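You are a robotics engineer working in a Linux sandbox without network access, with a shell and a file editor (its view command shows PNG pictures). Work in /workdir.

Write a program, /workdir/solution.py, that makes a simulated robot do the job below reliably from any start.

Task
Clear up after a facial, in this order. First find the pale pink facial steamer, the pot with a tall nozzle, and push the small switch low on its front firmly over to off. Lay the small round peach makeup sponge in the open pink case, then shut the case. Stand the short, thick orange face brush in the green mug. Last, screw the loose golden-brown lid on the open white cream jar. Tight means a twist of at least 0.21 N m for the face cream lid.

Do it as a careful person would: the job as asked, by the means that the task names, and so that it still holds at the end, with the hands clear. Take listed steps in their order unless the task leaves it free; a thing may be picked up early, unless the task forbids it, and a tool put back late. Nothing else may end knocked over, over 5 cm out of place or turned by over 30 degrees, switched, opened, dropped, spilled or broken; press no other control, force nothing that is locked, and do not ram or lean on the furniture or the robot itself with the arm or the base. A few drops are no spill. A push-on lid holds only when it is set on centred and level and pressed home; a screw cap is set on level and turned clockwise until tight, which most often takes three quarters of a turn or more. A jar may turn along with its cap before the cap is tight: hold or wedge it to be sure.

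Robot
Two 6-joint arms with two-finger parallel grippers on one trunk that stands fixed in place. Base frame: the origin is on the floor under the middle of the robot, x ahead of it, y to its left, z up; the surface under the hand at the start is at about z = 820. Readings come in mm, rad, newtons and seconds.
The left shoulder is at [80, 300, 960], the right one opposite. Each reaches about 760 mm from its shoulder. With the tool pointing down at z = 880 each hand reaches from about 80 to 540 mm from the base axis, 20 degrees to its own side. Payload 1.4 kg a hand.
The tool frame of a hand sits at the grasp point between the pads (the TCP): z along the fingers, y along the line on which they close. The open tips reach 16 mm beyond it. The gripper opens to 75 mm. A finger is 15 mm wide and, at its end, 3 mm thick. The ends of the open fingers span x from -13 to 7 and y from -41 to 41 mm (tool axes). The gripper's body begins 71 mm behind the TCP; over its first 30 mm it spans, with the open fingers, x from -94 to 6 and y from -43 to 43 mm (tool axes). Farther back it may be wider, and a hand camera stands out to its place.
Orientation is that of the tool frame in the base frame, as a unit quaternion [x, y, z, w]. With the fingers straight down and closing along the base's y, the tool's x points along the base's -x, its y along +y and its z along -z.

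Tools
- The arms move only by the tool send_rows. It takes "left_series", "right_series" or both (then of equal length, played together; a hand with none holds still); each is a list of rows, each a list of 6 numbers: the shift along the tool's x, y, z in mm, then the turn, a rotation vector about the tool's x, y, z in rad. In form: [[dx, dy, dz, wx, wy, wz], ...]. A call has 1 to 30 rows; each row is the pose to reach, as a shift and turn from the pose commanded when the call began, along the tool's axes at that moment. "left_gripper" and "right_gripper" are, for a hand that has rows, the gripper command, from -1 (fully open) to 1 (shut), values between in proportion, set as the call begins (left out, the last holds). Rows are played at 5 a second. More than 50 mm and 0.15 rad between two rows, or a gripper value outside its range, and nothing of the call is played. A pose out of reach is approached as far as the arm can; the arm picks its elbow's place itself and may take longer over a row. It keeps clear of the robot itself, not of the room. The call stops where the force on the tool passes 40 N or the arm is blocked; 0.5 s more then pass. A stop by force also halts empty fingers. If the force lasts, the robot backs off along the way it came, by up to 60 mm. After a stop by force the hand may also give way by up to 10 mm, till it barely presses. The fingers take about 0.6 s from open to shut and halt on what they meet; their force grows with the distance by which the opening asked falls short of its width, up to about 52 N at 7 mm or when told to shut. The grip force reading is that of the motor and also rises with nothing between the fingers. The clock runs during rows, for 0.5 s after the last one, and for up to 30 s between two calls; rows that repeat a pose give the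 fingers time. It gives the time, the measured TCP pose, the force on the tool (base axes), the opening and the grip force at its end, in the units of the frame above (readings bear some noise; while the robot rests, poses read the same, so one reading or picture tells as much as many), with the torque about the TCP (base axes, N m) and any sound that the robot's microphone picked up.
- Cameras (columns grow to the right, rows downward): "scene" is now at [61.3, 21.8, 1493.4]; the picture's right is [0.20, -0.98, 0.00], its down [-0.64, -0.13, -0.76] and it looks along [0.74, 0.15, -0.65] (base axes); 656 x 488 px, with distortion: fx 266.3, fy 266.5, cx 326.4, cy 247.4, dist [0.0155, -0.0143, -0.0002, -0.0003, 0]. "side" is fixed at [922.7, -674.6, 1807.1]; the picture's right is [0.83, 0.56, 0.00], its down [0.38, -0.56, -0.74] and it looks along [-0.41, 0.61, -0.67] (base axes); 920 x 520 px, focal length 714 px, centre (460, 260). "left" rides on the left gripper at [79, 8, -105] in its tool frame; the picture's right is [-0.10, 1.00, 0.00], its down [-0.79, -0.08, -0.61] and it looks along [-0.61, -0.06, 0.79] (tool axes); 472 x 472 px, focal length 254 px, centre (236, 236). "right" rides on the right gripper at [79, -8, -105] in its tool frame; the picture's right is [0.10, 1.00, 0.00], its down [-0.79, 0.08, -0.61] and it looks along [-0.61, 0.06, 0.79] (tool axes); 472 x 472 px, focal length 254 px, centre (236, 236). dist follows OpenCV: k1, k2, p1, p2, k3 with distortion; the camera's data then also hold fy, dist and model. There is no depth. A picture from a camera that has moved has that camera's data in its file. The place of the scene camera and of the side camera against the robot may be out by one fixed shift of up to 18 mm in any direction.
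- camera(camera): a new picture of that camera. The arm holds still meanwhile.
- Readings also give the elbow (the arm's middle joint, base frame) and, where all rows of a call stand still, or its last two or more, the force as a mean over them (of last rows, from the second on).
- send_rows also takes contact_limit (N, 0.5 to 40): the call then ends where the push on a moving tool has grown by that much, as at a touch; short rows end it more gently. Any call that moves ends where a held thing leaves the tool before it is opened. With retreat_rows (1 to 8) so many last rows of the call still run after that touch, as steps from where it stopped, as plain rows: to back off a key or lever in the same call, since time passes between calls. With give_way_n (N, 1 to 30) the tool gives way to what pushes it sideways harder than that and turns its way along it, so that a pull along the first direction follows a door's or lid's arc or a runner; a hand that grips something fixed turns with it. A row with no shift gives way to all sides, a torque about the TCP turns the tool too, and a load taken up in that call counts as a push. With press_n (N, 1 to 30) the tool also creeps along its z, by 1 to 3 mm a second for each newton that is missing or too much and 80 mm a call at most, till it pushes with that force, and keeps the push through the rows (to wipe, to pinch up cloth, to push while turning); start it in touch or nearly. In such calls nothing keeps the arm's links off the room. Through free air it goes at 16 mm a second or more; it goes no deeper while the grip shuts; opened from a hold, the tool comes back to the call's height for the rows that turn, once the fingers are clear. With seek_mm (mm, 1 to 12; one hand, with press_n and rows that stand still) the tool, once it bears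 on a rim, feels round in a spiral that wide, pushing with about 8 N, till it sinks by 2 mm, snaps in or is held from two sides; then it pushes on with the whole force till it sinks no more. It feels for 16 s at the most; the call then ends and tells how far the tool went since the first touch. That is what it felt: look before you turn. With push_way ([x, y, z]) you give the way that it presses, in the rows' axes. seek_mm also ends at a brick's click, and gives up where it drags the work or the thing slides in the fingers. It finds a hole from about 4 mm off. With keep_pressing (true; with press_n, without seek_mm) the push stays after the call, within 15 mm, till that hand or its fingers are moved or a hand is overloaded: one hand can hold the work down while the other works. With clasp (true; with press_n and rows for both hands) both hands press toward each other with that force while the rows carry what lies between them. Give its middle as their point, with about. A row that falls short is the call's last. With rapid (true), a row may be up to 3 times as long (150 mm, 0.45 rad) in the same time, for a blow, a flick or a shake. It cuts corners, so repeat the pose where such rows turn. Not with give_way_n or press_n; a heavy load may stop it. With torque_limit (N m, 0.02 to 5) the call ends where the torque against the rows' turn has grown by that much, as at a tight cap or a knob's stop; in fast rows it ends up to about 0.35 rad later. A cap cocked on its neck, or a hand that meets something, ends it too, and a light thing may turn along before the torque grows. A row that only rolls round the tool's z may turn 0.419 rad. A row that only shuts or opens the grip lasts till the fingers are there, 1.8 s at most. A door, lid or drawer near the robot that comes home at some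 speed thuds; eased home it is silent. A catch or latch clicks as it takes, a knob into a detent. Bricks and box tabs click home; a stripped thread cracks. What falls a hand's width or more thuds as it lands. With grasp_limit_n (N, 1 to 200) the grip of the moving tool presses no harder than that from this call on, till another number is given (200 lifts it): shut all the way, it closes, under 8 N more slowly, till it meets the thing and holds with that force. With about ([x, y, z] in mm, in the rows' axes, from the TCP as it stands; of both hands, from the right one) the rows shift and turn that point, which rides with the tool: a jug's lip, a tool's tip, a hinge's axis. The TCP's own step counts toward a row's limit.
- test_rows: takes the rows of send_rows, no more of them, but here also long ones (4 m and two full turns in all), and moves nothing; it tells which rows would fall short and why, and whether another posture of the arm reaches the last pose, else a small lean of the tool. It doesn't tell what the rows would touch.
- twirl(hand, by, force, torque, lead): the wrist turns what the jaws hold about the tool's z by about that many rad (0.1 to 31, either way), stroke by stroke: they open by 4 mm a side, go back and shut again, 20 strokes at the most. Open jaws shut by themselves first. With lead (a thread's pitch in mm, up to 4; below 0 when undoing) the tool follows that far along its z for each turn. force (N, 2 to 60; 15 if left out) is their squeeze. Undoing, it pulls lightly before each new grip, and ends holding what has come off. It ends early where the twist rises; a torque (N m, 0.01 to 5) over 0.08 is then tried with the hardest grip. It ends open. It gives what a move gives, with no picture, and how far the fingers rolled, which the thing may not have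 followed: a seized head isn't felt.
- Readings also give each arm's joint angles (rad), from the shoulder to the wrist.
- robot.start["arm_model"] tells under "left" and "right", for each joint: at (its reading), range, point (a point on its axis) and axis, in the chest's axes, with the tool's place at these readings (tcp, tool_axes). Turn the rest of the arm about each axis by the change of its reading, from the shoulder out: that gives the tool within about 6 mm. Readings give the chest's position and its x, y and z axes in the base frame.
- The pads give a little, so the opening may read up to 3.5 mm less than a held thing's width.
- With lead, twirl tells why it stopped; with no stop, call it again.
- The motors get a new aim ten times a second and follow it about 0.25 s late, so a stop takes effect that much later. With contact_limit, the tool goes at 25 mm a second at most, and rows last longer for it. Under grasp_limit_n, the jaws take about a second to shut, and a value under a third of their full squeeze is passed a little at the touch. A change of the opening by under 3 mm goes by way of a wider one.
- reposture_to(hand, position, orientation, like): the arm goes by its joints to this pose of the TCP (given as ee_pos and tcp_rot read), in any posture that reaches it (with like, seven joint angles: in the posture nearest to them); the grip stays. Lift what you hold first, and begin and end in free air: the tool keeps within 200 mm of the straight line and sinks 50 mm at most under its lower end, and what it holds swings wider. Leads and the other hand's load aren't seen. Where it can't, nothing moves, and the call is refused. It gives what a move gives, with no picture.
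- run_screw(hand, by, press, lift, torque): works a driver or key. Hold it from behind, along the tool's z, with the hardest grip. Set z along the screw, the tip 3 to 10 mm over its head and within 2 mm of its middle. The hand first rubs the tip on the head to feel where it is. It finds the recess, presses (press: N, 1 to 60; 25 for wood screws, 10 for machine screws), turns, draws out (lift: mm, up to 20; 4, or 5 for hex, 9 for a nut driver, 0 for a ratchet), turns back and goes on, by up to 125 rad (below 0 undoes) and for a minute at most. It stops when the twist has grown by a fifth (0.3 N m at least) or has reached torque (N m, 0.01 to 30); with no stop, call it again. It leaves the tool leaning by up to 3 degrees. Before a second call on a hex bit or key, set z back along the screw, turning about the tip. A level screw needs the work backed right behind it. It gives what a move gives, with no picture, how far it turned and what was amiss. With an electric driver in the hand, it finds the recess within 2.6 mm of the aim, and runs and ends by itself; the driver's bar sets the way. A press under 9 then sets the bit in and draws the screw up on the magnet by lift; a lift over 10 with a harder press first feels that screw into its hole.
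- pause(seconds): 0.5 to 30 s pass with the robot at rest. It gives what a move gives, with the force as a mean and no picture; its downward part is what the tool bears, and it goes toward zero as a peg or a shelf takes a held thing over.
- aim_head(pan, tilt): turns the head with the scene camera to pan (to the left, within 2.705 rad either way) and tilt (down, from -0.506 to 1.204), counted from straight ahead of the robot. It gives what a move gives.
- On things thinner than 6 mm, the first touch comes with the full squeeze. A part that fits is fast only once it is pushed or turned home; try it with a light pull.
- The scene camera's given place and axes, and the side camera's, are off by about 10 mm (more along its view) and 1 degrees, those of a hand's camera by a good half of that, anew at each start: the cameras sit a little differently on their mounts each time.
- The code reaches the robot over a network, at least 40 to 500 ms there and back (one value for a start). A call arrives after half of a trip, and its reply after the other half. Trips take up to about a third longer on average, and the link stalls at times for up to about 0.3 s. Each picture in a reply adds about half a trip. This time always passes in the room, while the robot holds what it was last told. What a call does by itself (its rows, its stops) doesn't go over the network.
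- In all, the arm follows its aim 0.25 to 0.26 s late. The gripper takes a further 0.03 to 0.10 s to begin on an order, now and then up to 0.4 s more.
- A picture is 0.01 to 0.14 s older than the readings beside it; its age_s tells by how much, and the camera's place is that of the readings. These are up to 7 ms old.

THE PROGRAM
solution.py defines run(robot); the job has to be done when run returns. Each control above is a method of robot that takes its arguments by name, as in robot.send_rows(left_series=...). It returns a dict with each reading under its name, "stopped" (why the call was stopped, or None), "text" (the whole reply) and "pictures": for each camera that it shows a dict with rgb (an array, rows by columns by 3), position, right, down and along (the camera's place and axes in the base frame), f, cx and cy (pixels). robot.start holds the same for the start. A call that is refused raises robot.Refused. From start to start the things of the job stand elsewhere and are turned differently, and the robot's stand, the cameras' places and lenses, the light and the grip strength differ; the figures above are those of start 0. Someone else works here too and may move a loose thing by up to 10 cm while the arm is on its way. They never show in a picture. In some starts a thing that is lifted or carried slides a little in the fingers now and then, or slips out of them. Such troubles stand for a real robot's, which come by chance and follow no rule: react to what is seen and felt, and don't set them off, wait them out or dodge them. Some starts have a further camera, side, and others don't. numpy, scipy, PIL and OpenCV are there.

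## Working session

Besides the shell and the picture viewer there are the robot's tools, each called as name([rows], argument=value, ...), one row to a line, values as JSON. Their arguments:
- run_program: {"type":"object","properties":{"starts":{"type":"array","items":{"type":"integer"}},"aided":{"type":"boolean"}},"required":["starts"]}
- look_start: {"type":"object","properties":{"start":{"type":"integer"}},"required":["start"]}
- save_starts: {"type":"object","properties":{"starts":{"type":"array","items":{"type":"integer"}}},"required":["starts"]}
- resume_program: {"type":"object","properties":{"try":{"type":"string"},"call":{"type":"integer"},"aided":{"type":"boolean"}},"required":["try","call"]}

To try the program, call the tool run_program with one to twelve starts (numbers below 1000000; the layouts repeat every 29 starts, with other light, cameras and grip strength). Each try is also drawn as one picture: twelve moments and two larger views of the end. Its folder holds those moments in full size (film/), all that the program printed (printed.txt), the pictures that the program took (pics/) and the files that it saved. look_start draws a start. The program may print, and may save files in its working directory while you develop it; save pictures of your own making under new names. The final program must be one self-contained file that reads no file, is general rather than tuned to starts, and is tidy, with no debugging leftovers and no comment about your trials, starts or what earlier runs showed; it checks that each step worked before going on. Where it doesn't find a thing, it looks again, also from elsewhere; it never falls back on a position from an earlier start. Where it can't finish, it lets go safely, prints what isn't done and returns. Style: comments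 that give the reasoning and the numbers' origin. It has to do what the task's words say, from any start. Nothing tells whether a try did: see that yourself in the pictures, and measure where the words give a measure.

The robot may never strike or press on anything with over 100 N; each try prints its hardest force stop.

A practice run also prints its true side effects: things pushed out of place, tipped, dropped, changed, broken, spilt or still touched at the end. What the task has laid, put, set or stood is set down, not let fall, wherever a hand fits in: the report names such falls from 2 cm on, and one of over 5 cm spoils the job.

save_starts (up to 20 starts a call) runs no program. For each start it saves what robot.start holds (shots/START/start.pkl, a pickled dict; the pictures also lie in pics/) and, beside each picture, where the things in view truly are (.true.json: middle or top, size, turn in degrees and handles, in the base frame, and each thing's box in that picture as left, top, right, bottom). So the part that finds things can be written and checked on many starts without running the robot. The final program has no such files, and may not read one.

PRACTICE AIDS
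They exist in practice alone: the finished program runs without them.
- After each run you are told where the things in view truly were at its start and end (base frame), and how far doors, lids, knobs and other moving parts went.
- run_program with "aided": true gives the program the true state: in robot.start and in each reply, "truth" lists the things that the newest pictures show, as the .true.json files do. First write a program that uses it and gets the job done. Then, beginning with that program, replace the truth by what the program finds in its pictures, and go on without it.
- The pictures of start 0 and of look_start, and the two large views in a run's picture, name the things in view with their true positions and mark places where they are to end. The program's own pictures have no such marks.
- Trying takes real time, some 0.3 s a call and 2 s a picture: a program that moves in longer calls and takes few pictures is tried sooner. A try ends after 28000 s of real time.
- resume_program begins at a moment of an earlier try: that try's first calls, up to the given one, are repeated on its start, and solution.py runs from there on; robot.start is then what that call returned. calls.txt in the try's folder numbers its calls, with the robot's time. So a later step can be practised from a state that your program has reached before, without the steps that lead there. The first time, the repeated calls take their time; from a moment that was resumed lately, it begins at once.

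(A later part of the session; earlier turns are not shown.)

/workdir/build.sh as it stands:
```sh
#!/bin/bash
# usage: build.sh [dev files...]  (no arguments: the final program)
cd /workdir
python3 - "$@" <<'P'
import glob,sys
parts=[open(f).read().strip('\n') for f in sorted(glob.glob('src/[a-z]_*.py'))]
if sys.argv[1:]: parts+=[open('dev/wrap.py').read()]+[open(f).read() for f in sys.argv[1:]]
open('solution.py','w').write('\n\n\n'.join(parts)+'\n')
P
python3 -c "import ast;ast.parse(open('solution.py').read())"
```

```bash
cd /workdir && cat src/j_steps.py src/k_lid.py src/l_job.py
```

```text
# ------------------------------------------------------------------------------------------------- the steamer

def plan_switch(bench, height):
    """The fingers lie one above the other, the lower tip on the counter and the upper one at a height."""
    azimuth, lean, roll, rise = grid(np.arange(-60, 61, 7.5) * DEG, np.arange(30, 62, 3) * DEG, [-90 * DEG, 90 * DEG],
                                     [0.5, 1.5, 4])
    pose = bench["switch"]
    R = about_z(pose[5]) @ tool_axes(azimuth, lean, roll)
    inward = heading(pose[5])
    out = 55 * unit(np.outer(rise, UP) - inward - R[:, :, 2])
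    cost = 3 * (1 - R[:, :, 2] @ inward) + 0.1 * rise
    p = place([-7, 0, 0], pose) + height / 2 * UP - R @ TIP
    obstacles = bench.obstacles("switch") + solids("switch", pose)[1:]
    return min((plan_contact(arm, p, R, out, cost, 8, obstacles, 6, 24, TABLE - 24) for arm in bench.arms),
               key=lambda plan: plan.cost)


def switch_off(bench):
    """Push the rocker's lower half, which stands out while it is on, till it clicks over.

    It has to be met 7 to 10 mm above the counter, or the steamer slides away first.  The stretched arm cannot hold
    a height that well, so the lower finger glides on the counter and the gap between the fingers sets the height.
    """
    bench.need("switch")
    height = (8.3, 9.3, 7.8)[bench.tries % 3]
    plan = approach(bench, "switch", lambda: plan_switch(bench, height), 12, stops=(1.0, 0.55))
    arm, inward, arm.heard = plan.arm, heading(bench["switch"][5]), ""
    face = aimed(bench, plan, "switch")

    def depth():
        return (arm.pose()[0] - face) @ inward

    arm.jaws(height / abs(plan.R[2, 1]) - 6)  # each fingertip is 3 mm thick
    arm.settle(face - 10 * inward + 6 * UP, plan.R, 3.0)
    arm.play([(face - 10 * inward, plan.R)] * 4, push=np.outer([1, 2, 2.5, 2.5], -UP))
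    force = 2.0  # against the friction of the counter and the joints; it grows whenever the tip lags
    while "click" not in arm.heard and depth() < 7 and force < 20:  # the rocker's edge travels 3 mm
        was = depth()
        with suppress(Trouble):  # at this stretch the joints' friction alone can read as a force stop
            arm.play([(face + (was + step) * inward, plan.R) for step in (1, 2, 3)], push=force * inward - 2.5 * UP)
        force += 1.5 * (depth() < was + 2)
    clicked = "click" in arm.heard  # one that comes later is the rocker falling back
    arm.play([(face + (-12 * inward + 8 * UP) * share, plan.R) for share in (0, 0.5, 1)])
    arm.line(face + plan.out, plan.R)
    arm.rebase()
    # A picture checks the ear: a fit that starts from the right state stays within 3 degrees of it.
    angle = -ROCKER if clicked else ROCKER
    bench.belief.put("switch", np.append(bench["switch"][:6], angle), ON_COUNTER)
    bench.look(arm, "switch")
    sighting = find(bench.view, "switch", np.append(bench["switch"][:6], angle), 20, bench.view.blind)
    if clicked == bool(sighting and abs(sighting.pose[6] - angle) > 5 * DEG):
        raise Trouble("the switch did not go over to off")


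# ----------------------------------------------------------------------------------------- the sponge and case

def plan_sponge_drop(bench, arm, grip):
    """The fingers hardly fit into the case beside the sponge, so it may be let go tilted or a little above the floor.

    The longest fall allowed, 35 mm, stays clear of the 50 mm that count as a drop.
    """
    R, tilt = uprights(grip, orientations(np.arange(-30, 61, 6), np.arange(-30, 31, 10))[0], 35 * DEG)
    k, fall = grid(np.arange(len(R)), [1.0, 9, 17, 26, 35])
    R, tilt = R[k], tilt[k]
    height = 3 + fall + np.hypot(SPONGE_R * np.sin(tilt), SPONGE_H / 2 * np.cos(tilt))
    p = bench["case"][:3] + np.outer(height, UP) - R @ grip.point(SPONGE_H / 2)
    cost = (tilt / (25 * DEG)) ** 2 + (fall / 14) ** 2
    return plan_contact(arm, p, R, np.outer(np.maximum(48 - fall, 22), UP), cost, 58, bench.obstacles("sponge"), 2, 8)


def pat(bench, spot):
    """Press lightly on a spot over the case with the shut fingertips."""
    R = orientations(np.arange(-20, 56, 5), np.arange(-30, 31, 15))[0]
    plan = min((plan_contact(arm, spot - 6 * UP - R @ TIP, R, np.tile(45 * UP, (len(R), 1)), 1 + R[:, 2, 2], 0,
                             bench.obstacles(), 1, 8) for arm in bench.arms), key=lambda plan: plan.cost)
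    if plan.cost == np.inf:
        raise Trouble("there is no way to get a finger at the sponge")
    bench.travel(plan.arm, plan.p + plan.out, plan.R, 0)
    plan.arm.settle(plan.p + 12 * UP, plan.R, 2.0)
    plan.arm.play([(plan.p, plan.R)] * 4, push=np.outer([1, 2, 3, 4], -UP))
    plan.arm.line(plan.p + plan.out, plan.R, 10)


def sponge_inside(bench):
    """Whether the sponge is seen to lie in the case, below its rim.  If it is caught on the rim, it is patted in."""
    for _ in range(4):
        bench.belief.fade("case", 1, GRAZED)
        bench.look(bench.inspect(middle("case", bench["case"]), 90), "case")
        view, case = bench.view, bench["case"]
        walls = np.zeros_like(view.blind)
        paint(walls, hulls(view, "case", case)[0])
        paint(walls, view.project(place(case_ring(CASE_H, 4), case)), 0)
        if (view.eye[0] - place(HINGE, case)) @ attitude(case)[:, 1] > 0:  # seen from behind its lid
            paint(walls, hulls(view, "case", case)[1])
        sighting = find(view, "sponge", np.append(case[:3] + 3 * UP, np.zeros(4)), 40, view.blind | walls,
                        freedom=np.array([30, 30, 15, 0.2, 0.2, 0.01, 0.01]))
        if not sighting:
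            return False
        top = max(shape("sponge", sighting.pose)[0], key=lambda point: point[2])
        if top[2] < TABLE + CASE_H + 2:
            return True
        inner = np.array([CASE_L - 16, CASE_W - 16, 60])
        pat(bench, place(np.clip((top - case[:3]) @ attitude(case), -inner, inner), case))
    raise Trouble("the sponge stays on the case's rim")


def stow_sponge(bench):
    bench.need("case")
    if "sponge" in bench.known or not sponge_inside(bench):
        bench.need("sponge")
        offset = (bench["sponge"][:3] - bench["case"][:3]) @ attitude(bench["case"])
        if (abs(offset[:2]) < [CASE_L - 20, CASE_W - 20]).all():  # it showed from elsewhere, and is in there
            bench.known.remove("sponge")
        else:
            lay_sponge(bench)
    bench.put_away.add("sponge")


def lay_sponge(bench):
    # Past a cost of 4.5 it would have to be let go from high up, or much tilted.
    arm = fetch(bench, "sponge", orientations(np.arange(0, 56, 5)), plan_sponge_drop, BETWEEN_ARMS, dearest=4.5)
    plan = approach(bench, "case", lambda: plan_sponge_drop(bench, arm, arm.held), stops=(1.0, 0.9))
    arm.settle(aimed(bench, plan, "case") + 0.5 * plan.out, plan.R, 1.5)
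    arm.settle(aimed(bench, plan, "case"), plan.R, 1.5)
    release(arm, 59, plan.out)
    if not sponge_inside(bench):
        raise Lost("sponge")


def plan_shut(bench):
    """A fingertip's way from behind the open lid, along its arc, till it lies shut."""
    pose = bench["case"]
    angles = np.append(np.arange(pose[6], 4 * DEG, -8 * DEG), 0)
    spots = np.array([place(swung([0, -20, 40.5], angle), pose) for angle in angles])
    normals = np.array([attitude(pose) @ rot([-angle, 0, 0])[:, 2] for angle in angles])
    R = orientations(np.arange(-20, 56, 7.5), (-30, -15, 0, 15, 30), 15)[0]
    out = 35 * attitude(pose) @ rot([-max(pose[6] - 90 * DEG, 0), 0, 0])[:, 2]  # up along a lid that leans back
    others, best = bench.obstacles("case"), Plan()

    def touching(arm, R, step):
        """Where the tool is when it touches the lid at one of the angles, and how far its tip then stands off."""
        lid, off = solids("case", np.append(pose[:6], angles[step]))[1:], np.zeros(len(R))
        for _ in range(3):
            p = spots[step] + np.outer(off, normals[step]) - R @ TIP
            off -= np.minimum(clearance(arm, p, R, 0, lid), 0) * 1.3
        return spots[step] + np.outer(off, normals[step]) - R @ TIP, off

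    for arm in bench.arms:
        ends = [spots[0] + 15 * normals[0] + out, spots[0] + 15 * normals[0], spots[len(spots) // 2], spots[-1]]
        able = R[np.all([arm.reaches(end - R @ TIP, R) for end in ends], 0)]
        if not len(able):
            continue
        p, off = touching(arm, able, 0)
        last = touching(arm, able, -1)[0]
        cost = off / 6 + (1 + able[:, 2, 2]) + 0.3 * (arm in bench.parked) + 0.5 * strain(arm, last, able)
        cost += cramped(clearance(arm, last, able, 0, others), 8, 25)
        plan = plan_contact(arm, p + 13 * normals[0], able, np.tile(out, (len(able), 1)), cost, 0,
                            bench.obstacles(), 5, 10)
        if plan.cost < best.cost:
            best, plan.sequel = plan, [touching(arm, plan.R[None], k)[0][0] - plan.p for k in range(len(angles))]
    return best


def shut_case(bench):
    bench.need("case")
    plan = approach(bench, "case", lambda: plan_shut(bench), 0, stops=(1.0, 1.0))
    arm, start, arm.heard = plan.arm, aimed(bench, plan, "case"), ""
    arm.settle(start, plan.R, 2.0)
    # The hinge is damped: at over some 12 mm a second the light case slides off ahead of the finger.
    arm.play([(start + offset, plan.R) for offset in polyline([np.zeros(3)] + plan.sequel, 3.5)])
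    shut = start + plan.sequel[-1]
    for force in (3, 6, 10, 15):  # its catch takes at about 4 N
        if "click" not in arm.heard:
            arm.play([(shut, plan.R)] * 3, push=-force * UP)
    arm.play([(shut + height * UP, plan.R) for height in (0, 10, 25, 45)])
    bench.belief.put("case", np.append(bench["case"][:6], 0), ON_COUNTER + [0, 0, 0, 0, 0, 0, 1])
    if "case" not in bench.look(bench.inspect(middle("case", bench["case"]), 100), "case"):
        bench.known.remove("case")
    caught = "click" in arm.heard or len(plan.sequel) == 1  # a lid that was found shut has clicked before
    if not caught or bench["case"][6] > 12 * DEG:
        raise Trouble("the case did not click shut")


# --------------------------------------------------------------------------------------------------- the brush

def plan_brush_drop(bench, arm, grip):
    """The brush's foot goes down to the mug's floor, 4 mm up, from a height at which it clears the rim."""
    R, tilt = uprights(grip, orientations(np.arange(-60, 81, 5))[0], 15 * DEG)
    p = bench["mug"][:3] + 5 * UP - R @ grip.point(0) - 55 * R @ grip.axis() * [1, 1, 0]
    return plan_contact(arm, p, R, np.tile(112 * UP, (len(R), 1)), (tilt / (6 * DEG)) ** 2, 36,
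                        bench.obstacles("brush"), 3, 12)


def brush_inside(bench):
    """Whether the brush's colour shows in and just over the mug's mouth, and not beside it."""
    bench.look(bench.inspect(place([0, 0, MUG_H], bench["mug"]), 80), "mug")
    view, shares = bench.view, []
    for radius in (MUG_R + 4, MUG_R + 30):
        mouth = np.zeros_like(view.blind)
        ring = view.project(place(lathe([(MUG_H, radius), (HEIGHT["brush"] + 8, radius)]), bench["mug"]))
        paint(mouth, cv2.convexHull(ring.astype(np.float32))[:, 0])
        shares.append((view.colour("brush") * (mouth > view.blind)).sum())
    scale = view.focal[0] / norm(place([0, 0, MUG_H], bench["mug"]) - view.eye[0])
    return shares[0] > max(200 * scale ** 2, 0.8 * shares[1])  # its head alone shows 350 square millimetres


def stand_brush(bench):
    bench.need("mug")
    if "brush" in bench.known or not brush_inside(bench):
        bench.need("brush")
        leans = np.arange(-30 * lying(bench["brush"]), 51, 5)
        arm = fetch(bench, "brush", orientations(leans), plan_brush_drop)
        plan = approach(bench, "mug", lambda: plan_brush_drop(bench, arm, arm.held), stops=(1.0, 0.97))
        arm.settle(aimed(bench, plan, "mug") + 0.2 * plan.out, plan.R, 3)
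        arm.settle(aimed(bench, plan, "mug"), plan.R, 1.5)
        release(arm, 36, 55 * unit(UP - plan.R[:, 2]))
        if not brush_inside(bench):
            raise Lost("brush")
    bench.put_away.add("brush")
# ----------------------------------------------------------------------------------------------------- the lid
# No second hand fits at the jar, so the hand that turns the lid also holds the jar, by pressing it on the counter.
# The jar then bears 0.008 N m for each newton before it turns along.

TIGHT = 0.21  # N m, from the task
ROLL_FRICTION = 0.05  # N m of the twist reading that the wrist itself takes
TWIST_NOISE = 0.06  # N m; twice the scatter of that friction
FIRM = 36.0  # a press that stays safely under the robot's stop at 40 N
NEAR = 365.0  # the shoulder can give that press up to this far from its axis


def lid_poses(grip, foot, R, turns):
    """Tool poses that hold the lid with its foot at a point, turned clockwise by some angles."""
    return [(foot - A @ grip.point(0), A) for A in about_z(-np.asarray(turns, float)) @ R]


def free_turn(bench, arm, p, R, foot):
    """For tool poses at the lid, how far they can turn clockwise about the jar's axis, up to 120 degrees."""
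    free, going = np.zeros(len(R)), np.arange(len(R))
    for turn in np.arange(10, 121, 10) * DEG:
        A, spots = about_z(-turn) @ R[going], foot + (p[going] - foot) @ about_z(-turn).T
        able = arm.reaches(spots, A)
        if able.any():
            able[able] = clearance(arm, spots[able], A[able], OPEN, bench.obstacles("lid", "jar")) > 12
        going = going[able]
        free[going] = turn
        if not len(going):
            break
    return free


def plan_lid_seat(bench, arm, grip):
    """A pose that holds the lid level on the jar and leaves the wrist room for the first turn."""
    R = uprights(grip, orientations(np.arange(-10, 51, 5))[0], 0)[0]
    seat = bench["jar"][:3] + JAR_H * UP
    R = R[arm.reaches(seat - R @ grip.point(0), R)]
    if not len(R):
        return Plan()
    p = seat - R @ grip.point(0)
    free = free_turn(bench, arm, p, R, seat)
    # The way in starts so far up and out that the camera sees the whole jar past the lid's near edge.
    outward, camera = unit(-R[:, :, 0] * [1, 1, 0]), R @ (arm.mount[0] - grip.point(0))
    slope = (norm(camera[:, :2]) - LID_R) / np.maximum(camera[:, 2], 1)
    out = 55 * UP + np.maximum(LID_R + NECK_R + 10 - 55 * slope, 0)[:, None] * outward
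    cost = cramped(free, 35 * DEG, 100 * DEG) + 2 * (1 + R[:, 2, 2])
    return plan_contact(arm, p, R, out, cost, 70, bench.obstacles("lid", "jar"), 5, 20)


def twist(arm, foot, R, turns, forces):
    """Turn the lid through some angles while pressing it down.  Returns the twist that it bears at the end."""
    turns, forces = np.broadcast_arrays(turns, forces)
    arm.play(lid_poses(arm.held, foot, R, turns), push=np.outer(forces, -UP), at=arm.held.point(0))
    return arm.torque[2] - ROLL_FRICTION


@contextmanager
def on_jar(bench, arm):
    """For work with the lid on the jar.  Whatever happens, the lid is let go there, and then looked at."""
    try:
        yield
    finally:
        if arm.held:
            foot = release(arm, OPEN, 45 * unit(0.5 * UP - arm.pose()[1][:, 2]))
            bench.belief.put("lid", [*foot[:2], TABLE + SUNK, 0, 0, 0, 0], [10, 10, 6, 0.1, 0.1, 0.01, 0.01])
            bench.belief.put("jar", standing(*foot[:2]), ON_COUNTER)
            bench.known = bench.known - {"jar"} | {"lid"}
    if "lid" not in bench.look(arm, "lid") and "lid" not in bench.look(bench.inspect(bench["lid"][:3]), "lid"):
        raise Lost("lid")


def seat_lid(bench):
    """Set the lid on the jar and give it its first turn.

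    The lid has half a millimetre of play on the neck, less than the arm can aim.  So it is tipped, hooked over the
    neck with its low edge, and levelled while it draws the light jar along, which centres the jar under it.
    """
    if bench["lid"][2] < TABLE + 20:  # else an earlier try left it askew on the jar, which it hides
        bench.need("jar")
    arm = fetch(bench, "lid", orientations(np.arange(0, 51, 5)), plan_lid_seat)
    bench.known.add("jar")
    plan = approach(bench, "jar", lambda: plan_lid_seat(bench, arm, arm.held), stops=(1.0, 1.0))
    grip, home = arm.held, bench["jar"][:3]
    bench.homes.setdefault("jar", home)
    level = uprights(grip, plan.R[None], 0)[0][0]
    outward = unit(-level[:, 0] * [1, 1, 0])

    def tipped(ahead, height, tilt):
        R = rot(tilt * DEG * np.cross(outward, UP)) @ level
        return home + ahead * outward + (JAR_H + height) * UP - R @ grip.point(0), R

    # Tipped by 10 degrees, the low edge hangs 5 mm under the rim; 5 mm of offset exceed the arm's aiming error.
    arm.line(*tipped(-5, 22, 10))
    arm.settle(*tipped(-5, 8, 10))
    arm.settle(*tipped(-5, 1, 10), 1.5, step=2)
    foot = home + 7 * outward + SUNK * UP
    turn = free_turn(bench, arm, *map(np.array, zip(*lid_poses(grip, foot, level, [0]))), foot)[0]
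    with on_jar(bench, arm):
        arm.play([tipped(*row) for row in np.linspace([-5, 1, 10], [3, -1, 10], 6)])
        arm.play([tipped(*row) for row in np.linspace([3, -1, 10], [7, -10, 0], 8)])
        twist(arm, foot, level, 0, [2.5, 5, 7.5, 10])
        twist(arm, foot, level, np.linspace(0, turn, 22), np.linspace(10, 14, 22))
        twist(arm, foot, level, turn, [10, 7, 3, 0])
    if abs(bench["lid"][2] - TABLE - SUNK) > 4 or norm(bench["lid"][3:5]) > 5 * DEG:
        raise Trouble("the lid does not sit down on the jar")
    bench.put_away.add("jar")


def plan_stroke(bench):
    """A grip on the lid from which the hand can turn far and press hard."""
    pose, hold = bench["lid"], HOLDS["lid"]
    axes, leans, _ = orientations(np.arange(0, 46, 5))
    plans = []
    for arm in bench.arms:
        spots = place([0, 0, hold.height], pose) - axes @ hold.pad
        able = arm.reaches(spots, axes)
        if able.any():
            p, R = spots[able], axes[able]
            cost = cramped(free_turn(bench, arm, p, R, pose[:3]), 25 * DEG, 120 * DEG)
            cost += (leans[able] / (10 * DEG) - 1) ** 2 + norm(pose[:2] - arm.chain.foot[:2]) / 50
            plans.append(plan_contact(arm, p, R, 45 * unit(0.5 * UP - R[:, :, 2]), cost, OPEN, bench.obstacles("lid"),
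                                      5, 20))
    return min(plans, key=lambda plan: plan.cost, default=Plan())


def plan_slide(bench, goals):
    """A grip on the lid by which the capped jar can be slid straight to one of some places."""
    pose, hold, obstacles = bench["lid"], HOLDS["lid"], bench.obstacles("lid")
    R = orientations(np.arange(0, 51, 5))[0]
    p, out, best = place([0, 0, hold.height], pose) - R @ hold.pad, 45 * unit(0.5 * UP - R[:, :, 2]), Plan()
    for goal in goals:
        way = np.append(goal[:2] - pose[:2], 0)
        track = pose[:3] + np.outer(np.linspace(0.2, 1, 9), way)
        room = min([solid.distance(track).min() - JAR_R for solid in obstacles] + [50])
        for arm in bench.arms:
            able = arm.reaches(p, R) & arm.reaches(p + way, R) & arm.reaches(p + way + out, R)
            if able.any():
                gap = np.min([clearance(arm, p[able] + t * way, R[able], OPEN, obstacles) for t in (0.3, 0.6, 1)], 0)
                cost = norm(way) / 100 + cramped(room, 8, 50) + cramped(gap, 5, 20) + (1 + R[able, 2, 2])
                plan = plan_contact(arm, p[able], R[able], out[able], cost + strain(arm, p[able] + way, R[able]),
                                    OPEN, obstacles, 5, 20)
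                if plan.cost < best.cost:
                    best, plan.sequel = plan, goal
    return best


def slide_jar(bench, goals):
    plan = take(bench, "lid", lambda: plan_slide(bench, goals))
    p, R = plan.arm.pose()
    with on_jar(bench, plan.arm):
        plan.arm.settle(p + np.append(plan.sequel[:2] - plan.arm.held.pose[:2], 0), R, 4.0, step=7)


def stroke(bench, arm, twists):
    """Press hard on the held lid and turn it in steps, keeping the run of high twists that it has borne."""
    (p, R), foot, force = arm.pose(), arm.held.pose[:3], FIRM - bench.tries
    turns = np.arange(0, free_turn(bench, arm, p[None], R[None], foot)[0] + DEG, 15 * DEG)

    def sunk():  # under this load the arm reads a centimetre too low, and the press has to count from there
        now, axes = arm.pose()
        return np.append(foot[:2], (now + axes @ arm.held.point(0))[2])

    twist(arm, foot, R, 0, np.linspace(5, force, 6))
    twist(arm, sunk(), R, 0, [force] * 2)
    along = 0.0
    for start, end in zip(turns, turns[1:]):
        torque = twist(arm, sunk(), R, np.linspace(start, end, 5)[1:], force)
        # The free thread takes 0.04 N m.  From its seat on the twist rises by 0.011 a degree, so the jar begins
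        # to turn along in the second such step, and does so all through the third.
        twists = twists + [torque] if torque > 0.14 else []
        along += (end - start) * (len(twists) > 1)
        if len(twists) == 3:
            break
    twist(arm, foot, R, end, np.linspace(force - 8, 2, 5))
    twist(arm, foot, R, np.linspace(end, end - along, 7), 2)  # hardly pressed, the jar follows the lid back
    return twists


def tighten(bench):
    """Turn the lid stroke by stroke.  Returns the greatest twist at which the jar turned along with it.

    A jar that has begun to creep sideways turns along more easily, so a scant result is bettered with a fresh grip.
    """
    twists, results = [], []
    for _ in range(9):
        arm = take(bench, "lid", lambda: plan_stroke(bench), squeeze=200).arm
        with on_jar(bench, arm):
            twists = stroke(bench, arm, twists)
        if len(twists) == 3:
            results.append(np.mean(twists[1:]))
            if results[-1] > TIGHT + TWIST_NOISE or len(results) == 3:
                return max(results)
            twists = twists[-1:]
    raise Trouble("the lid turns without coming tight")


def screw_lid(bench):
    """Cap the jar, slide it to where the arm can press hardest, tighten it there, and slide it back."""
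    bench.need("lid")
    if "jar" not in bench.put_away:
        seat_lid(bench)
    if bench.twist < TIGHT:
        foot = min((arm.chain.foot for arm in bench.arms), key=lambda foot: norm(bench["lid"][:2] - foot[:2]))
        goals = foot + NEAR * heading(np.arange(-50, 51, 5) * DEG)
        goals[:, 0] = np.maximum(goals[:, 0], bench.front() + JAR_R + 25)
        cost = norm(goals[:, :2] - bench["lid"][:2]) + 6 * norm(goals[:, :2] - foot[:2])
        goals = goals[np.argsort(cost)[:7 + 3 * bench.tries]]
        gain = norm(bench["lid"][:2] - foot[:2]) - norm(goals[0][:2] - foot[:2])
        if gain > 15 and plan_slide(bench, goals).cost < np.inf:
            slide_jar(bench, goals)
        bench.twist = tighten(bench)
    if norm(bench["lid"][:2] - bench.homes["jar"][:2]) > 15:
        slide_jar(bench, [bench.homes["jar"]])
    if bench.twist < TIGHT:
        raise Trouble(f"the jar turns along at {bench.twist:.2f} N m")
# ----------------------------------------------------------------------------------------------------- the job

STEPS = (("switch the steamer off", switch_off), ("lay the sponge in the case", stow_sponge),
         ("shut the case", shut_case), ("stand the brush in the mug", stand_brush),
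         ("screw the lid tight on the jar", screw_lid))


def prepare(bench):
    """Find all the things, and have the left hand's camera place them: the head's is up to 25 mm out."""
    if not bench.tries:
        for arm in bench.arms:  # a hand may start right beside a thing, so it first goes up
            arm.view(bench.robot.start)
            arm.line(arm.pose()[0] + [-30, 0, 120], tool_axes(0.0, 10 * DEG), 30)
    bench.search(*THINGS)
    for name in ("mug", "brush", "jar", "lid", "case", "sponge"):
        if name in bench.known and norm(bench[name][:2] - bench.arms[0].chain.foot[:2]) < 660:  # within its reach
            bench.survey(bench.arms[0], name)


def back_off(bench, trouble):
    """After a mishap: set down what is held, draw the hand away, and forget the place that proved wrong."""
    if isinstance(trouble, Lost):
        bench.known.discard(trouble.name)
    for arm in set(bench.arms) - bench.parked:
        if arm.held:
            set_down(bench, arm, arm.pose()[0])
        else:
            arm.shift(40 * unit(0.5 * UP - arm.pose()[1][:, 2]))
        arm.rebase()


def attempt(bench, step):
    """Try a step up to six times.  Returns what went wrong the last time, or None if it is done."""
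    last, mishaps = None, (Trouble, bench.robot.Refused, ValueError, cv2.error)  # the last two: a fit gone astray
    for bench.tries in range(6):
        try:
            if last:
                back_off(bench, last)
            return step(bench)
        except mishaps as trouble:
            last = trouble
    with suppress(*mishaps):
        back_off(bench, last)
    return last


def run(robot):
    bench = Bench(robot)
    attempt(bench, prepare)
    for index, (_, step) in enumerate(STEPS):
        trouble = attempt(bench, step)
        if trouble:
            print(f"Not done: {'; '.join(words for words, _ in STEPS[index:])}.  Stopped because {trouble}.")
            return
    print("All done.")
```

```bash
cd /workdir && ./build.sh && python3 dev/lint.py; wc solution.py; grep -n "open(\|pickle\|truth\|import " solution.py; md5sum solution.py; sed -n 1,60p solution.py
```

```text
1937 lines
1490     # A picture checks the ear: a fit that starts from the right state stays within 3 degrees of it.
1706     # The way in starts so far up and out that the camera sees the whole jar past the lid's near edge.
 1936 12937 98331 solution.py
7:import math
8:from collections import namedtuple
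9:from contextlib import contextmanager, suppress
10:from dataclasses import dataclass, replace
12:import cv2
13:import numpy as np
14:from scipy.spatial.transform import Rotation
2d3e2e1f41cb31184df536c690da86e7  solution.py
"""Clear up after a facial: steamer off, sponge into its case, case shut, brush into the mug, lid onto the jar.

The scene camera finds the things roughly.  Every picture, the hand cameras' too, is matched against the things'
outlines, and a Kalman filter learns from these matches both where the things stand and how far the cameras and
joints are off their readings.  All planning is done in that corrected frame.  Units are mm, rad and newtons.
"""
import math
from collections import namedtuple
from contextlib import contextmanager, suppress
from dataclasses import dataclass, replace

import cv2
import numpy as np
from scipy.spatial.transform import Rotation

DEG = math.pi / 180
UP = np.array([0.0, 0.0, 1.0])
TABLE = 820.0  # the counter's height as the brief gives it; the filter absorbs what it is off by


class Trouble(Exception):
    """A step cannot be done, or did not work."""


class Lost(Trouble):
    """A thing is not where it was thought to be, in the hand or on the counter."""

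    def __init__(self, name):
        super().__init__(f"the {name} is not where it was expected")
        self.name = name


# ---------------------------------------------------------------------------------------------------- geometry

def unit(v):
    v = np.asarray(v, float)
    return v / (np.linalg.norm(v, axis=-1, keepdims=True) + 1e-12)


def norm(v):
    return np.linalg.norm(v, axis=-1)


def rot(vector):
    return Rotation.from_rotvec(np.asarray(vector, float)).as_matrix()


def rotvec(R):
    return Rotation.from_matrix(R).as_rotvec()


def heading(angle):
    return np.stack([np.cos(angle), np.sin(angle), np.zeros(np.shape(angle))], -1)


def about_z(angle):
    return rot(np.multiply.outer(angle, UP))


def tool_axes(azimuth, lean=0.0, roll=0.0):
```

run_program(starts=[300,301,302,303,304,305,306,307,308,309,310,311])

```text
start 300: the program ran to its end; ended at 352 s after 193 calls; force stops 0; side effects: none; picture: runs/042_start300/film.png
truly, at the start (base frame, mm): steamer switch middle [726.0, 115.0, 836.0], turned to 9.0 degrees (shut -9.0, open 9.0); makeup sponge middle [610.0, -20.0, 834.0]; travel soap case top [464.0, -162.0, 823.0], turned 140.0 degrees; travel soap case lid middle [438.0, -193.0, 892.0], turned to 100.0 degrees (shut 0.0, open 140.0); silicone face brush middle [606.0, 203.0, 879.0], turned -67.0 degrees; mint mug top [527.0, 525.0, 824.0], turned -98.0 degrees; face cream jar middle [480.0, 249.0, 843.0], turned -70.0 degrees; travel soap case middle [464.0, -162.0, 838.0], turned 140.0 degrees; electric toothbrush middle [419.0, -430.0, 840.0], turned -90.0 degrees; mouthwash bottle middle [450.0, -500.0, 904.0], turned -90.0 degrees; mouthwash cap middle [450.0, -500.0, 982.0], turned -90.0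 degrees; tooth mug middle [525.0, 510.0, 869.0], turned -98.0 degrees; folded glasses middle [650.0, 370.0, 841.0], turned -85.0 degrees; nail polish cap middle [650.0, -250.0, 858.0], turned -90.0 degrees; nail polish bottle middle [650.0, -250.0, 837.0], turned -90.0 degrees; electric toothbrush middle [429.0, -545.0, 840.0], turned -90.0 degrees
truly, at the end (base frame, mm): steamer switch middle [726.0, 115.0, 836.0], turned to -9.0 degrees (shut -9.0, open 9.0); makeup sponge middle [463.0, -162.0, 838.0]; travel soap case top [467.0, -159.0, 823.0], turned 139.0 degrees; travel soap case lid middle [467.0, -159.0, 859.0], turned to -0.0 degrees (shut 0.0, open 140.0); silicone face brush middle [527.0, 526.0, 883.0], turned -47.0 degrees; face cream jar middle [478.0, 252.0, 843.0], turned -65.0 degrees; face cream lid middle [478.0, 252.0, 864.0], turned 107.0 degrees; folded glasses middle [650.0, 370.0, 841.0], turned -85.0 degrees; tooth mug middle [525.0, 510.0, 869.0], turned -98.0 degrees; left bench drawer middle [560.0, 346.0, 669.0], slid to 0.0 (shut 0.0, open 400.0); comb middle [765.0, 260.0, 822.0], turned -82.0 degrees; jade bangle middle [755.0, 390.0, 825.0], turned -90.0 degrees; water jug middle [682.0, 536.0, 895.0], turned -120.0 degrees; UV start key middle [842.0, 255.0, 865.0], slid to -0.0 (shut 0.0, open 3.0); mouthwash cap middle [450.0, -500.0, 982.0], turned -90.0 degrees; facial steamer middle [814.0, 110.0, 927.0], turned -90.0 degrees
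truly, parts that move: steamer switch turns from -9 (shut) to 9 (open) degrees: 9 at the start, -9 to 9 on the way, -9 at the end; travel soap case lid turns from 0 (shut) to 140 (open) degrees: 100 at the start, -0 to 100 on the way, -0 at the end; middle bench drawer slides from 0 (shut) to 400 (open) mm: 0 at the start, 0 to 0 on the way, 0 at the end; hand soap pump slides from 0 (shut) to 12 (open) mm: -0 at the start, -0 to -0 on the way, -0 at the end; left bench drawer slides from 0 (shut) to 400 (open) mm: 0 at the start, 0 to 0 on the way, 0 at the end; ultrasonic start key slides from 0 (shut) to 3 (open) mm: -0 at the start, -0 to -0 on the way, -0 at the end; UV start key slides from 0 (shut) to 3 (open) mm: -0 at the start, -0 to -0 on the way, -0 at the end; steamer nozzle turns from 0 (shut) to 45 (open) degrees: -0 at the start, -0 to -0 on the way, -0 at the end
All done.

start 301: the program ran to its end; ended at 418 s after 232 calls; force stops 0; side effects: none; picture: runs/042_start301/film.png
truly, at the start (base frame, mm): steamer switch middle [676.0, 165.0, 836.0], turned to 9.0 degrees (shut -9.0, open 9.0); makeup sponge middle [560.0, 30.0, 834.0]; travel soap case top [371.0, -161.0, 823.0], turned 51.0 degrees; travel soap case lid middle [339.0, -136.0, 892.0], turned to 100.0 degrees (shut 0.0, open 140.0); silicone face brush middle [468.0, 337.0, 879.0], turned -132.0 degrees; mint mug top [453.0, 460.0, 824.0], turned 131.0 degrees; face cream jar middle [533.0, 227.0, 843.0], turned 148.0 degrees; electric toothbrush middle [369.0, -380.0, 840.0], turned -90.0 degrees; mouthwash bottle middle [400.0, -450.0, 904.0], turned -90.0 degrees; travel soap case middle [371.0, -161.0, 838.0], turned 51.0 degrees; electric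 toothbrush middle [379.0, -495.0, 840.0], turned -90.0 degrees; tooth mug middle [443.0, 472.0, 869.0], turned 131.0 degrees; nail polish cap middle [600.0, -200.0, 858.0], turned -90.0 degrees; nail polish bottle middle [600.0, -200.0, 837.0], turned -90.0 degrees; face cream lid middle [420.0, 90.0, 826.0], turned -90.0 degrees; hand soap bottle middle [470.0, -550.0, 886.0], turned -90.0 degrees
truly, at the end (base frame, mm): steamer switch middle [676.0, 165.0, 836.0], turned to -9.0 degrees (shut -9.0, open 9.0); makeup sponge middle [372.0, -162.0, 838.0]; travel soap case top [373.0, -162.0, 823.0], turned 52.0 degrees; travel soap case lid middle [373.0, -163.0, 859.0], turned to -0.0 degrees (shut 0.0, open 140.0); silicone face brush middle [453.0, 461.0, 883.0], turned -102.0 degrees; mint mug top [453.0, 460.0, 824.0], turned 131.0 degrees; face cream jar middle [529.0, 226.0, 843.0], turned 155.0 degrees; face cream lid middle [529.0, 226.0, 864.0], turned 114.0 degrees; folded glasses middle [600.0, 420.0, 841.0], turned -85.0 degrees; comb middle [715.0, 310.0, 822.0], turned -82.0 degrees; tooth mug middle [443.0, 472.0, 869.0], turned 131.0 degrees; facial steamer middle [764.0, 160.0, 927.0], turned -90.0 degrees; UV start key middle [792.0, 305.0, 865.0], slid to -0.0 (shut 0.0, open 3.0); jade bangle middle [705.0, 440.0, 825.0], turned -90.0 degrees; left bench drawer middle [510.0, 396.0, 669.0], slid to 0.0 (shut 0.0, open 400.0); steamer nozzle middle [806.0, 160.0, 1056.0], turned to -0.0 degrees (shut 0.0, open 45.0)
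truly, parts that move: steamer switch turns from -9 (shut) to 9 (open) degrees: 9 at the start, -9 to 9 on the way, -9 at the end; travel soap case lid turns from 0 (shut) to 140 (open) degrees: 100 at the start, 0 to 100 on the way, -0 at the end; hand soap pump slides from 0 (shut) to 12 (open) mm: -0 at the start, -0 to -0 on the way, -0 at the end; left bench drawer slides from 0 (shut) to 400 (open) mm: 0 at the start, 0 to 0 on the way, 0 at the end; UV start key slides from 0 (shut) to 3 (open) mm: -0 at the start, -0 to -0 on the way, -0 at the end; steamer nozzle turns from 0 (shut) to 45 (open) degrees: -0 at the start, -0 to -0 on the way, -0 at the end; middle bench drawer slides from 0 (shut) to 400 (open) mm: 0 at the start, 0 to 0 on the way, 0 at the end; toothbrush key slides from 0 (shut) to 3 (open) mm: 0.3 at the start, 0.3 to 0.3 on the way, 0.3 at the end
All done.

start 302: the program ran to its end; ended at 327 s after 185 calls; force stops 0; side effects: none; picture: runs/042_start302/film.png
truly, at the start (base frame, mm): steamer switch middle [726.0, 165.0, 836.0], turned to 9.0 degrees (shut -9.0, open 9.0); makeup sponge middle [610.0, 30.0, 834.0]; travel soap case top [531.0, -162.0, 823.0], turned -169.0 degrees; travel soap case lid middle [539.0, -202.0, 892.0], turned to 100.0 degrees (shut 0.0, open 140.0); silicone face brush middle [423.0, 325.0, 879.0], turned -156.0 degrees; mint mug top [471.0, 447.0, 824.0], turned -18.0 degrees; face cream jar middle [357.0, 193.0, 843.0], turned 44.0 degrees; electric toothbrush middle [419.0, -380.0, 840.0], turned -90.0 degrees; mouthwash bottle middle [450.0, -450.0, 904.0], turned -90.0 degrees; tooth mug middle [486.0, 442.0, 869.0], turned -18.0 degrees; mouthwash cap middle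 [450.0, -450.0, 982.0], turned -90.0 degrees; travel soap case middle [531.0, -162.0, 838.0], turned -169.0 degrees; electric toothbrush middle [429.0, -495.0, 840.0], turned -90.0 degrees; face cream lid middle [470.0, 90.0, 826.0], turned -90.0 degrees; nail polish cap middle [650.0, -200.0, 858.0], turned -90.0 degrees; nail polish bottle middle [650.0, -200.0, 837.0], turned -90.0 degrees
truly, at the end (base frame, mm): steamer switch middle [727.0, 165.0, 836.0], turned to -9.0 degrees (shut -9.0, open 9.0); makeup sponge middle [532.0, -164.0, 838.0]; travel soap case top [531.0, -160.0, 823.0], turned -170.0 degrees; travel soap case lid middle [531.0, -160.0, 859.0], turned to -0.0 degrees (shut 0.0, open 140.0); silicone face brush middle [472.0, 448.0, 883.0], turned -136.0 degrees; face cream jar middle [361.0, 184.0, 843.0], turned 39.0 degrees; face cream lid middle [361.0, 184.0, 864.0], turned 95.0 degrees; tooth mug middle [486.0, 442.0, 869.0], turned -18.0 degrees; folded glasses middle [650.0, 420.0, 841.0], turned -85.0 degrees; left bench drawer middle [560.0, 396.0, 669.0], slid to 0.0 (shut 0.0, open 400.0); mouthwash cap middle [450.0, -450.0, 982.0], turned -90.0 degrees; travel soap case middle [531.0, -160.0, 838.0], turned -170.0 degrees; mouthwash bottle middle [450.0, -450.0, 904.0], turned -90.0 degrees; hand soap pump middle [509.0, -550.0, 975.0], slid to -0.0 (shut 0.0, open 12.0); toothbrush middle [450.0, -651.0, 827.0], turned -90.0 degrees; comb middle [765.0, 310.0, 822.0], turned -82.0 degrees
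truly, parts that move: steamer switch turns from -9 (shut) to 9 (open) degrees: 9 at the start, -9 to 9 on the way, -9 at the end; travel soap case lid turns from 0 (shut) to 140 (open) degrees: 100 at the start, -0 to 100 on the way, -0 at the end; hand soap pump slides from 0 (shut) to 12 (open) mm: -0 at the start, -0 to -0 on the way, -0 at the end; left bench drawer slides from 0 (shut) to 400 (open) mm: 0 at the start, 0 to 0 on the way, 0 at the end; middle bench drawer slides from 0 (shut) to 400 (open) mm: 0 at the start, 0 to 0 on the way, 0 at the end; steamer nozzle turns from 0 (shut) to 45 (open) degrees: -0 at the start, -0 to -0 on the way, -0 at the end; UV start key slides from 0 (shut) to 3 (open) mm: -0 at the start, -0 to -0 on the way, -0 at the end; UV steriliser lid turns from 0 (shut) to 100 (open) degrees: -0 at the start, -0 to -0 on the way, -0 at the end
All done.

start 303: the program ran to its end; ended at 436 s after 216 calls; force stops 0; side effects: none; picture: runs/042_start303/film.png
truly, at the start (base frame, mm): steamer switch middle [726.0, 165.0, 836.0], turned to 9.0 degrees (shut -9.0, open 9.0); makeup sponge middle [610.0, 30.0, 834.0]; travel soap case top [399.0, -7.0, 823.0], turned 13.0 degrees; travel soap case lid middle [390.0, 33.0, 892.0], turned to 100.0 degrees (shut 0.0, open 140.0); silicone face brush middle [604.0, 242.0, 879.0], turned 77.0 degrees; mint mug top [469.0, 490.0, 824.0], turned 31.0 degrees; face cream jar middle [457.0, 295.0, 843.0], turned -49.0 degrees; electric toothbrush middle [419.0, -380.0, 840.0], turned -90.0 degrees; mouthwash bottle middle [450.0, -450.0, 904.0], turned -90.0 degrees; mouthwash cap middle [450.0, -450.0, 982.0], turned -90.0 degrees; tooth mug middle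 [482.0, 498.0, 869.0], turned 31.0 degrees; electric toothbrush middle [429.0, -495.0, 840.0], turned -90.0 degrees; face cream lid middle [470.0, 90.0, 826.0], turned -90.0 degrees; nail polish cap middle [650.0, -200.0, 858.0], turned -90.0 degrees; nail polish bottle middle [650.0, -200.0, 837.0], turned -90.0 degrees; folded glasses middle [650.0, 420.0, 841.0], turned -85.0 degrees
truly, at the end (base frame, mm): steamer switch middle [726.0, 165.0, 836.0], turned to -9.0 degrees (shut -9.0, open 9.0); makeup sponge middle [401.0, -12.0, 838.0]; travel soap case top [404.0, -8.0, 823.0], turned 13.0 degrees; travel soap case lid middle [404.0, -9.0, 859.0], turned to -0.0 degrees (shut 0.0, open 140.0); silicone face brush middle [466.0, 489.0, 883.0], turned 117.0 degrees; mint mug top [469.0, 490.0, 824.0], turned 31.0 degrees; face cream jar middle [454.0, 293.0, 843.0], turned -69.0 degrees; face cream lid middle [454.0, 293.0, 864.0], turned 52.0 degrees; tooth mug middle [482.0, 498.0, 869.0], turned 31.0 degrees; folded glasses middle [650.0, 420.0, 841.0], turned -85.0 degrees; left bench drawer middle [560.0, 396.0, 669.0], slid to 0.0 (shut 0.0, open 400.0); travel soap case middle [404.0, -8.0, 838.0], turned 13.0 degrees; comb middle [765.0, 310.0, 822.0], turned -82.0 degrees; jade bangle middle [755.0, 440.0, 825.0], turned -90.0 degrees; mouthwash cap middle [450.0, -450.0, 982.0], turned -90.0 degrees; water jug middle [682.0, 586.0, 895.0], turned -120.0 degrees
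truly, parts that move: steamer switch turns from -9 (shut) to 9 (open) degrees: 9 at the start, -9 to 9 on the way, -9 at the end; travel soap case lid turns from 0 (shut) to 140 (open) degrees: 100 at the start, -0 to 100.1 on the way, -0 at the end; hand soap pump slides from 0 (shut) to 12 (open) mm: -0 at the start, -0 to -0 on the way, -0 at the end; left bench drawer slides from 0 (shut) to 400 (open) mm: 0 at the start, 0 to 0 on the way, 0 at the end; UV start key slides from 0 (shut) to 3 (open) mm: -0 at the start, -0 to -0 on the way, -0 at the end; middle bench drawer slides from 0 (shut) to 400 (open) mm: 0 at the start, 0 to 0 on the way, 0 at the end; steamer nozzle turns from 0 (shut) to 45 (open) degrees: -0 at the start, -0 to -0 on the way, -0 at the end; toothbrush key slides from 0 (shut) to 3 (open) mm: 0.3 at the start, 0.3 to 0.3 on the way, 0.3 at the end
All done.

start 304: the program ran to its end; ended at 367 s after 198 calls; force stops 0; side effects: none; picture: runs/042_start304/film.png
truly, at the start (base frame, mm): steamer switch middle [676.0, 165.0, 836.0], turned to 9.0 degrees (shut -9.0, open 9.0); makeup sponge middle [560.0, 30.0, 834.0]; travel soap case top [406.0, -160.0, 823.0], turned -37.0 degrees; travel soap case lid middle [430.0, -127.0, 892.0], turned to 100.0 degrees (shut 0.0, open 140.0); silicone face brush middle [473.0, 354.0, 879.0], turned 38.0 degrees; mint mug top [402.0, 469.0, 824.0], turned -172.0 degrees; face cream jar middle [561.0, 149.0, 843.0], turned 126.0 degrees; electric toothbrush middle [369.0, -380.0, 840.0], turned -90.0 degrees; mouthwash bottle middle [400.0, -450.0, 904.0], turned -90.0 degrees; travel soap case middle [406.0, -160.0, 838.0], turned -37.0 degrees; tooth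 mug middle [387.0, 467.0, 869.0], turned -172.0 degrees; electric toothbrush middle [379.0, -495.0, 840.0], turned -90.0 degrees; nail polish cap middle [600.0, -200.0, 858.0], turned -90.0 degrees; nail polish bottle middle [600.0, -200.0, 837.0], turned -90.0 degrees; face cream lid middle [420.0, 90.0, 826.0], turned -90.0 degrees; hand soap bottle middle [470.0, -550.0, 886.0], turned -90.0 degrees
truly, at the end (base frame, mm): steamer switch middle [676.0, 163.0, 836.0], turned to -9.0 degrees (shut -9.0, open 9.0); makeup sponge middle [406.0, -161.0, 838.0]; travel soap case top [405.0, -161.0, 823.0], turned -36.0 degrees; travel soap case lid middle [405.0, -162.0, 859.0], turned to -0.0 degrees (shut 0.0, open 140.0); silicone face brush middle [403.0, 470.0, 883.0], turned 86.0 degrees; face cream jar middle [556.0, 149.0, 843.0], turned 123.0 degrees; face cream lid middle [556.0, 149.0, 864.0], turned 133.0 degrees; facial steamer middle [765.0, 159.0, 927.0], turned -89.0 degrees; comb middle [715.0, 310.0, 822.0], turned -82.0 degrees; folded glasses middle [600.0, 420.0, 841.0], turned -85.0 degrees; UV start key middle [792.0, 305.0, 865.0], slid to -0.0 (shut 0.0, open 3.0); steamer nozzle middle [807.0, 160.0, 1056.0], turned to -0.0 degrees (shut 0.0, open 45.0); gel nail tip middle [690.0, -107.0, 849.0], turned -90.0 degrees; gel nail tip middle [690.0, -126.0, 849.0], turned -90.0 degrees; gel nail tip middle [690.0, -145.0, 849.0], turned -90.0 degrees; jade bangle middle [705.0, 440.0, 825.0], turned -90.0 degrees
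truly, parts that move: steamer switch turns from -9 (shut) to 9 (open) degrees: 9 at the start, -9 to 9 on the way, -9 at the end; travel soap case lid turns from 0 (shut) to 140 (open) degrees: 100 at the start, -0 to 100 on the way, -0 at the end; hand soap pump slides from 0 (shut) to 12 (open) mm: -0 at the start, -0 to -0 on the way, -0 at the end; left bench drawer slides from 0 (shut) to 400 (open) mm: 0 at the start, 0 to 0 on the way, 0 at the end; UV start key slides from 0 (shut) to 3 (open) mm: -0 at the start, -0 to -0 on the way, -0 at the end; steamer nozzle turns from 0 (shut) to 45 (open) degrees: -0 at the start, -0 to -0 on the way, -0 at the end; middle bench drawer slides from 0 (shut) to 400 (open) mm: 0 at the start, 0 to 0 on the way, 0 at the end; UV steriliser lid turns from 0 (shut) to 100 (open) degrees: -0 at the start, -0 to -0 on the way, -0 at the end
All done.

start 305: the program ran to its end; ended at 339 s after 190 calls; force stops 0; side effects: none; picture: runs/042_start305/film.png
truly, at the start (base frame, mm): steamer switch middle [726.0, 215.0, 836.0], turned to 9.0 degrees (shut -9.0, open 9.0); makeup sponge middle [610.0, 80.0, 834.0]; travel soap case top [445.0, -91.0, 823.0], turned -79.0 degrees; travel soap case lid middle [485.0, -83.0, 892.0], turned to 100.0 degrees (shut 0.0, open 140.0); silicone face brush middle [429.0, 401.0, 879.0], turned 69.0 degrees; face cream jar middle [613.0, 222.0, 843.0], turned 106.0 degrees; electric toothbrush middle [419.0, -330.0, 840.0], turned -90.0 degrees; mouthwash bottle middle [450.0, -400.0, 904.0], turned -90.0 degrees; mouthwash cap middle [450.0, -400.0, 982.0], turned -90.0 degrees; electric toothbrush middle [429.0, -445.0, 840.0], turned -90.0 degrees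; face cream lid middle [470.0, 140.0, 826.0], turned -90.0 degrees; travel soap case middle [445.0, -91.0, 838.0], turned -79.0 degrees; hand soap bottle middle [520.0, -500.0, 886.0], turned -90.0 degrees; hand soap pump middle [509.0, -500.0, 975.0], slid to -0.0 (shut 0.0, open 12.0); tooth mug middle [450.0, 570.0, 869.0], turned 94.0 degrees; nail polish cap middle [650.0, -150.0, 858.0], turned -90.0 degrees
truly, at the end (base frame, mm): steamer switch middle [726.0, 215.0, 836.0], turned to -9.0 degrees (shut -9.0, open 9.0); makeup sponge middle [445.0, -93.0, 838.0]; travel soap case top [444.0, -93.0, 823.0], turned -79.0 degrees; travel soap case lid middle [444.0, -93.0, 859.0], turned to 0.0 degrees (shut 0.0, open 140.0); silicone face brush middle [453.0, 555.0, 883.0], turned 59.0 degrees; face cream jar middle [612.0, 221.0, 843.0], turned 108.0 degrees; face cream lid middle [612.0, 221.0, 864.0], turned 143.0 degrees; comb middle [765.0, 360.0, 822.0], turned -82.0 degrees; facial steamer middle [815.0, 210.0, 927.0], turned -90.0 degrees; folded glasses middle [650.0, 470.0, 841.0], turned -85.0 degrees; UV start key middle [842.0, 355.0, 865.0], slid to -0.0 (shut 0.0, open 3.0); steamer nozzle middle [856.0, 210.0, 1056.0], turned to -0.0 degrees (shut 0.0, open 45.0); jade bangle middle [755.0, 490.0, 825.0], turned -90.0 degrees; gel nail tip middle [740.0, -57.0, 849.0], turned -90.0 degrees; left bench drawer middle [560.0, 446.0, 669.0], slid to 0.0 (shut 0.0, open 400.0); gel nail tip middle [740.0, -76.0, 849.0], turned -90.0 degrees
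truly, parts that move: steamer switch turns from -9 (shut) to 9 (open) degrees: 9 at the start, -9 to 9 on the way, -9 at the end; travel soap case lid turns from 0 (shut) to 140 (open) degrees: 100 at the start, 0 to 100.1 on the way, 0 at the end; hand soap pump slides from 0 (shut) to 12 (open) mm: -0 at the start, -0 to -0 on the way, -0 at the end; left bench drawer slides from 0 (shut) to 400 (open) mm: 0 at the start, 0 to 0 on the way, 0 at the end; steamer nozzle turns from 0 (shut) to 45 (open) degrees: -0 at the start, -0 to -0 on the way, -0 at the end; UV start key slides from 0 (shut) to 3 (open) mm: -0 at the start, -0 to -0 on the way, -0 at the end; middle bench drawer slides from 0 (shut) to 400 (open) mm: 0 at the start, 0 to 0 on the way, 0 at the end; ultrasonic start key slides from 0 (shut) to 3 (open) mm: -0 at the start, -0 to -0 on the way, -0 at the end
All done.

start 306: the program ran to its end; ended at 293 s after 160 calls; force stops 0; side effects: none; picture: runs/042_start306/film.png
truly, at the start (base frame, mm): steamer switch middle [726.0, 165.0, 836.0], turned to 9.0 degrees (shut -9.0, open 9.0); makeup sponge middle [610.0, 30.0, 834.0]; travel soap case top [544.0, -143.0, 823.0], turned -39.0 degrees; travel soap case lid middle [570.0, -111.0, 892.0], turned to 100.0 degrees (shut 0.0, open 140.0); silicone face brush middle [526.0, 281.0, 879.0], turned 25.0 degrees; mint mug top [518.0, 470.0, 824.0], turned -61.0 degrees; face cream jar middle [402.0, 223.0, 843.0], turned 107.0 degrees; electric toothbrush middle [419.0, -380.0, 840.0], turned -90.0 degrees; mouthwash bottle middle [450.0, -450.0, 904.0], turned -90.0 degrees; mouthwash cap middle [450.0, -450.0, 982.0], turned -90.0 degrees; tooth mug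 middle [526.0, 456.0, 869.0], turned -61.0 degrees; electric toothbrush middle [429.0, -495.0, 840.0], turned -90.0 degrees; travel soap case middle [544.0, -143.0, 838.0], turned -39.0 degrees; face cream lid middle [470.0, 90.0, 826.0], turned -90.0 degrees; folded glasses middle [650.0, 420.0, 841.0], turned -85.0 degrees; nail polish cap middle [650.0, -200.0, 858.0], turned -90.0 degrees
truly, at the end (base frame, mm): steamer switch middle [726.0, 165.0, 836.0], turned to -9.0 degrees (shut -9.0, open 9.0); makeup sponge middle [544.0, -143.0, 838.0]; travel soap case top [543.0, -144.0, 823.0], turned -39.0 degrees; travel soap case lid middle [543.0, -144.0, 859.0], turned to 0.1 degrees (shut 0.0, open 140.0); silicone face brush middle [518.0, 469.0, 883.0], turned 57.0 degrees; mint mug top [518.0, 470.0, 824.0], turned -61.0 degrees; face cream jar middle [405.0, 217.0, 843.0], turned 118.0 degrees; face cream lid middle [405.0, 217.0, 864.0], turned 119.0 degrees; tooth mug middle [526.0, 456.0, 869.0], turned -61.0 degrees; folded glasses middle [650.0, 420.0, 841.0], turned -85.0 degrees; left bench drawer middle [560.0, 396.0, 669.0], slid to 0.0 (shut 0.0, open 400.0); comb middle [765.0, 310.0, 822.0], turned -82.0 degrees; travel soap case middle [543.0, -144.0, 838.0], turned -39.0 degrees; mouthwash cap middle [450.0, -450.0, 982.0], turned -90.0 degrees; jade bangle middle [755.0, 440.0, 825.0], turned -90.0 degrees; mouthwash bottle middle [450.0, -450.0, 904.0], turned -90.0 degrees
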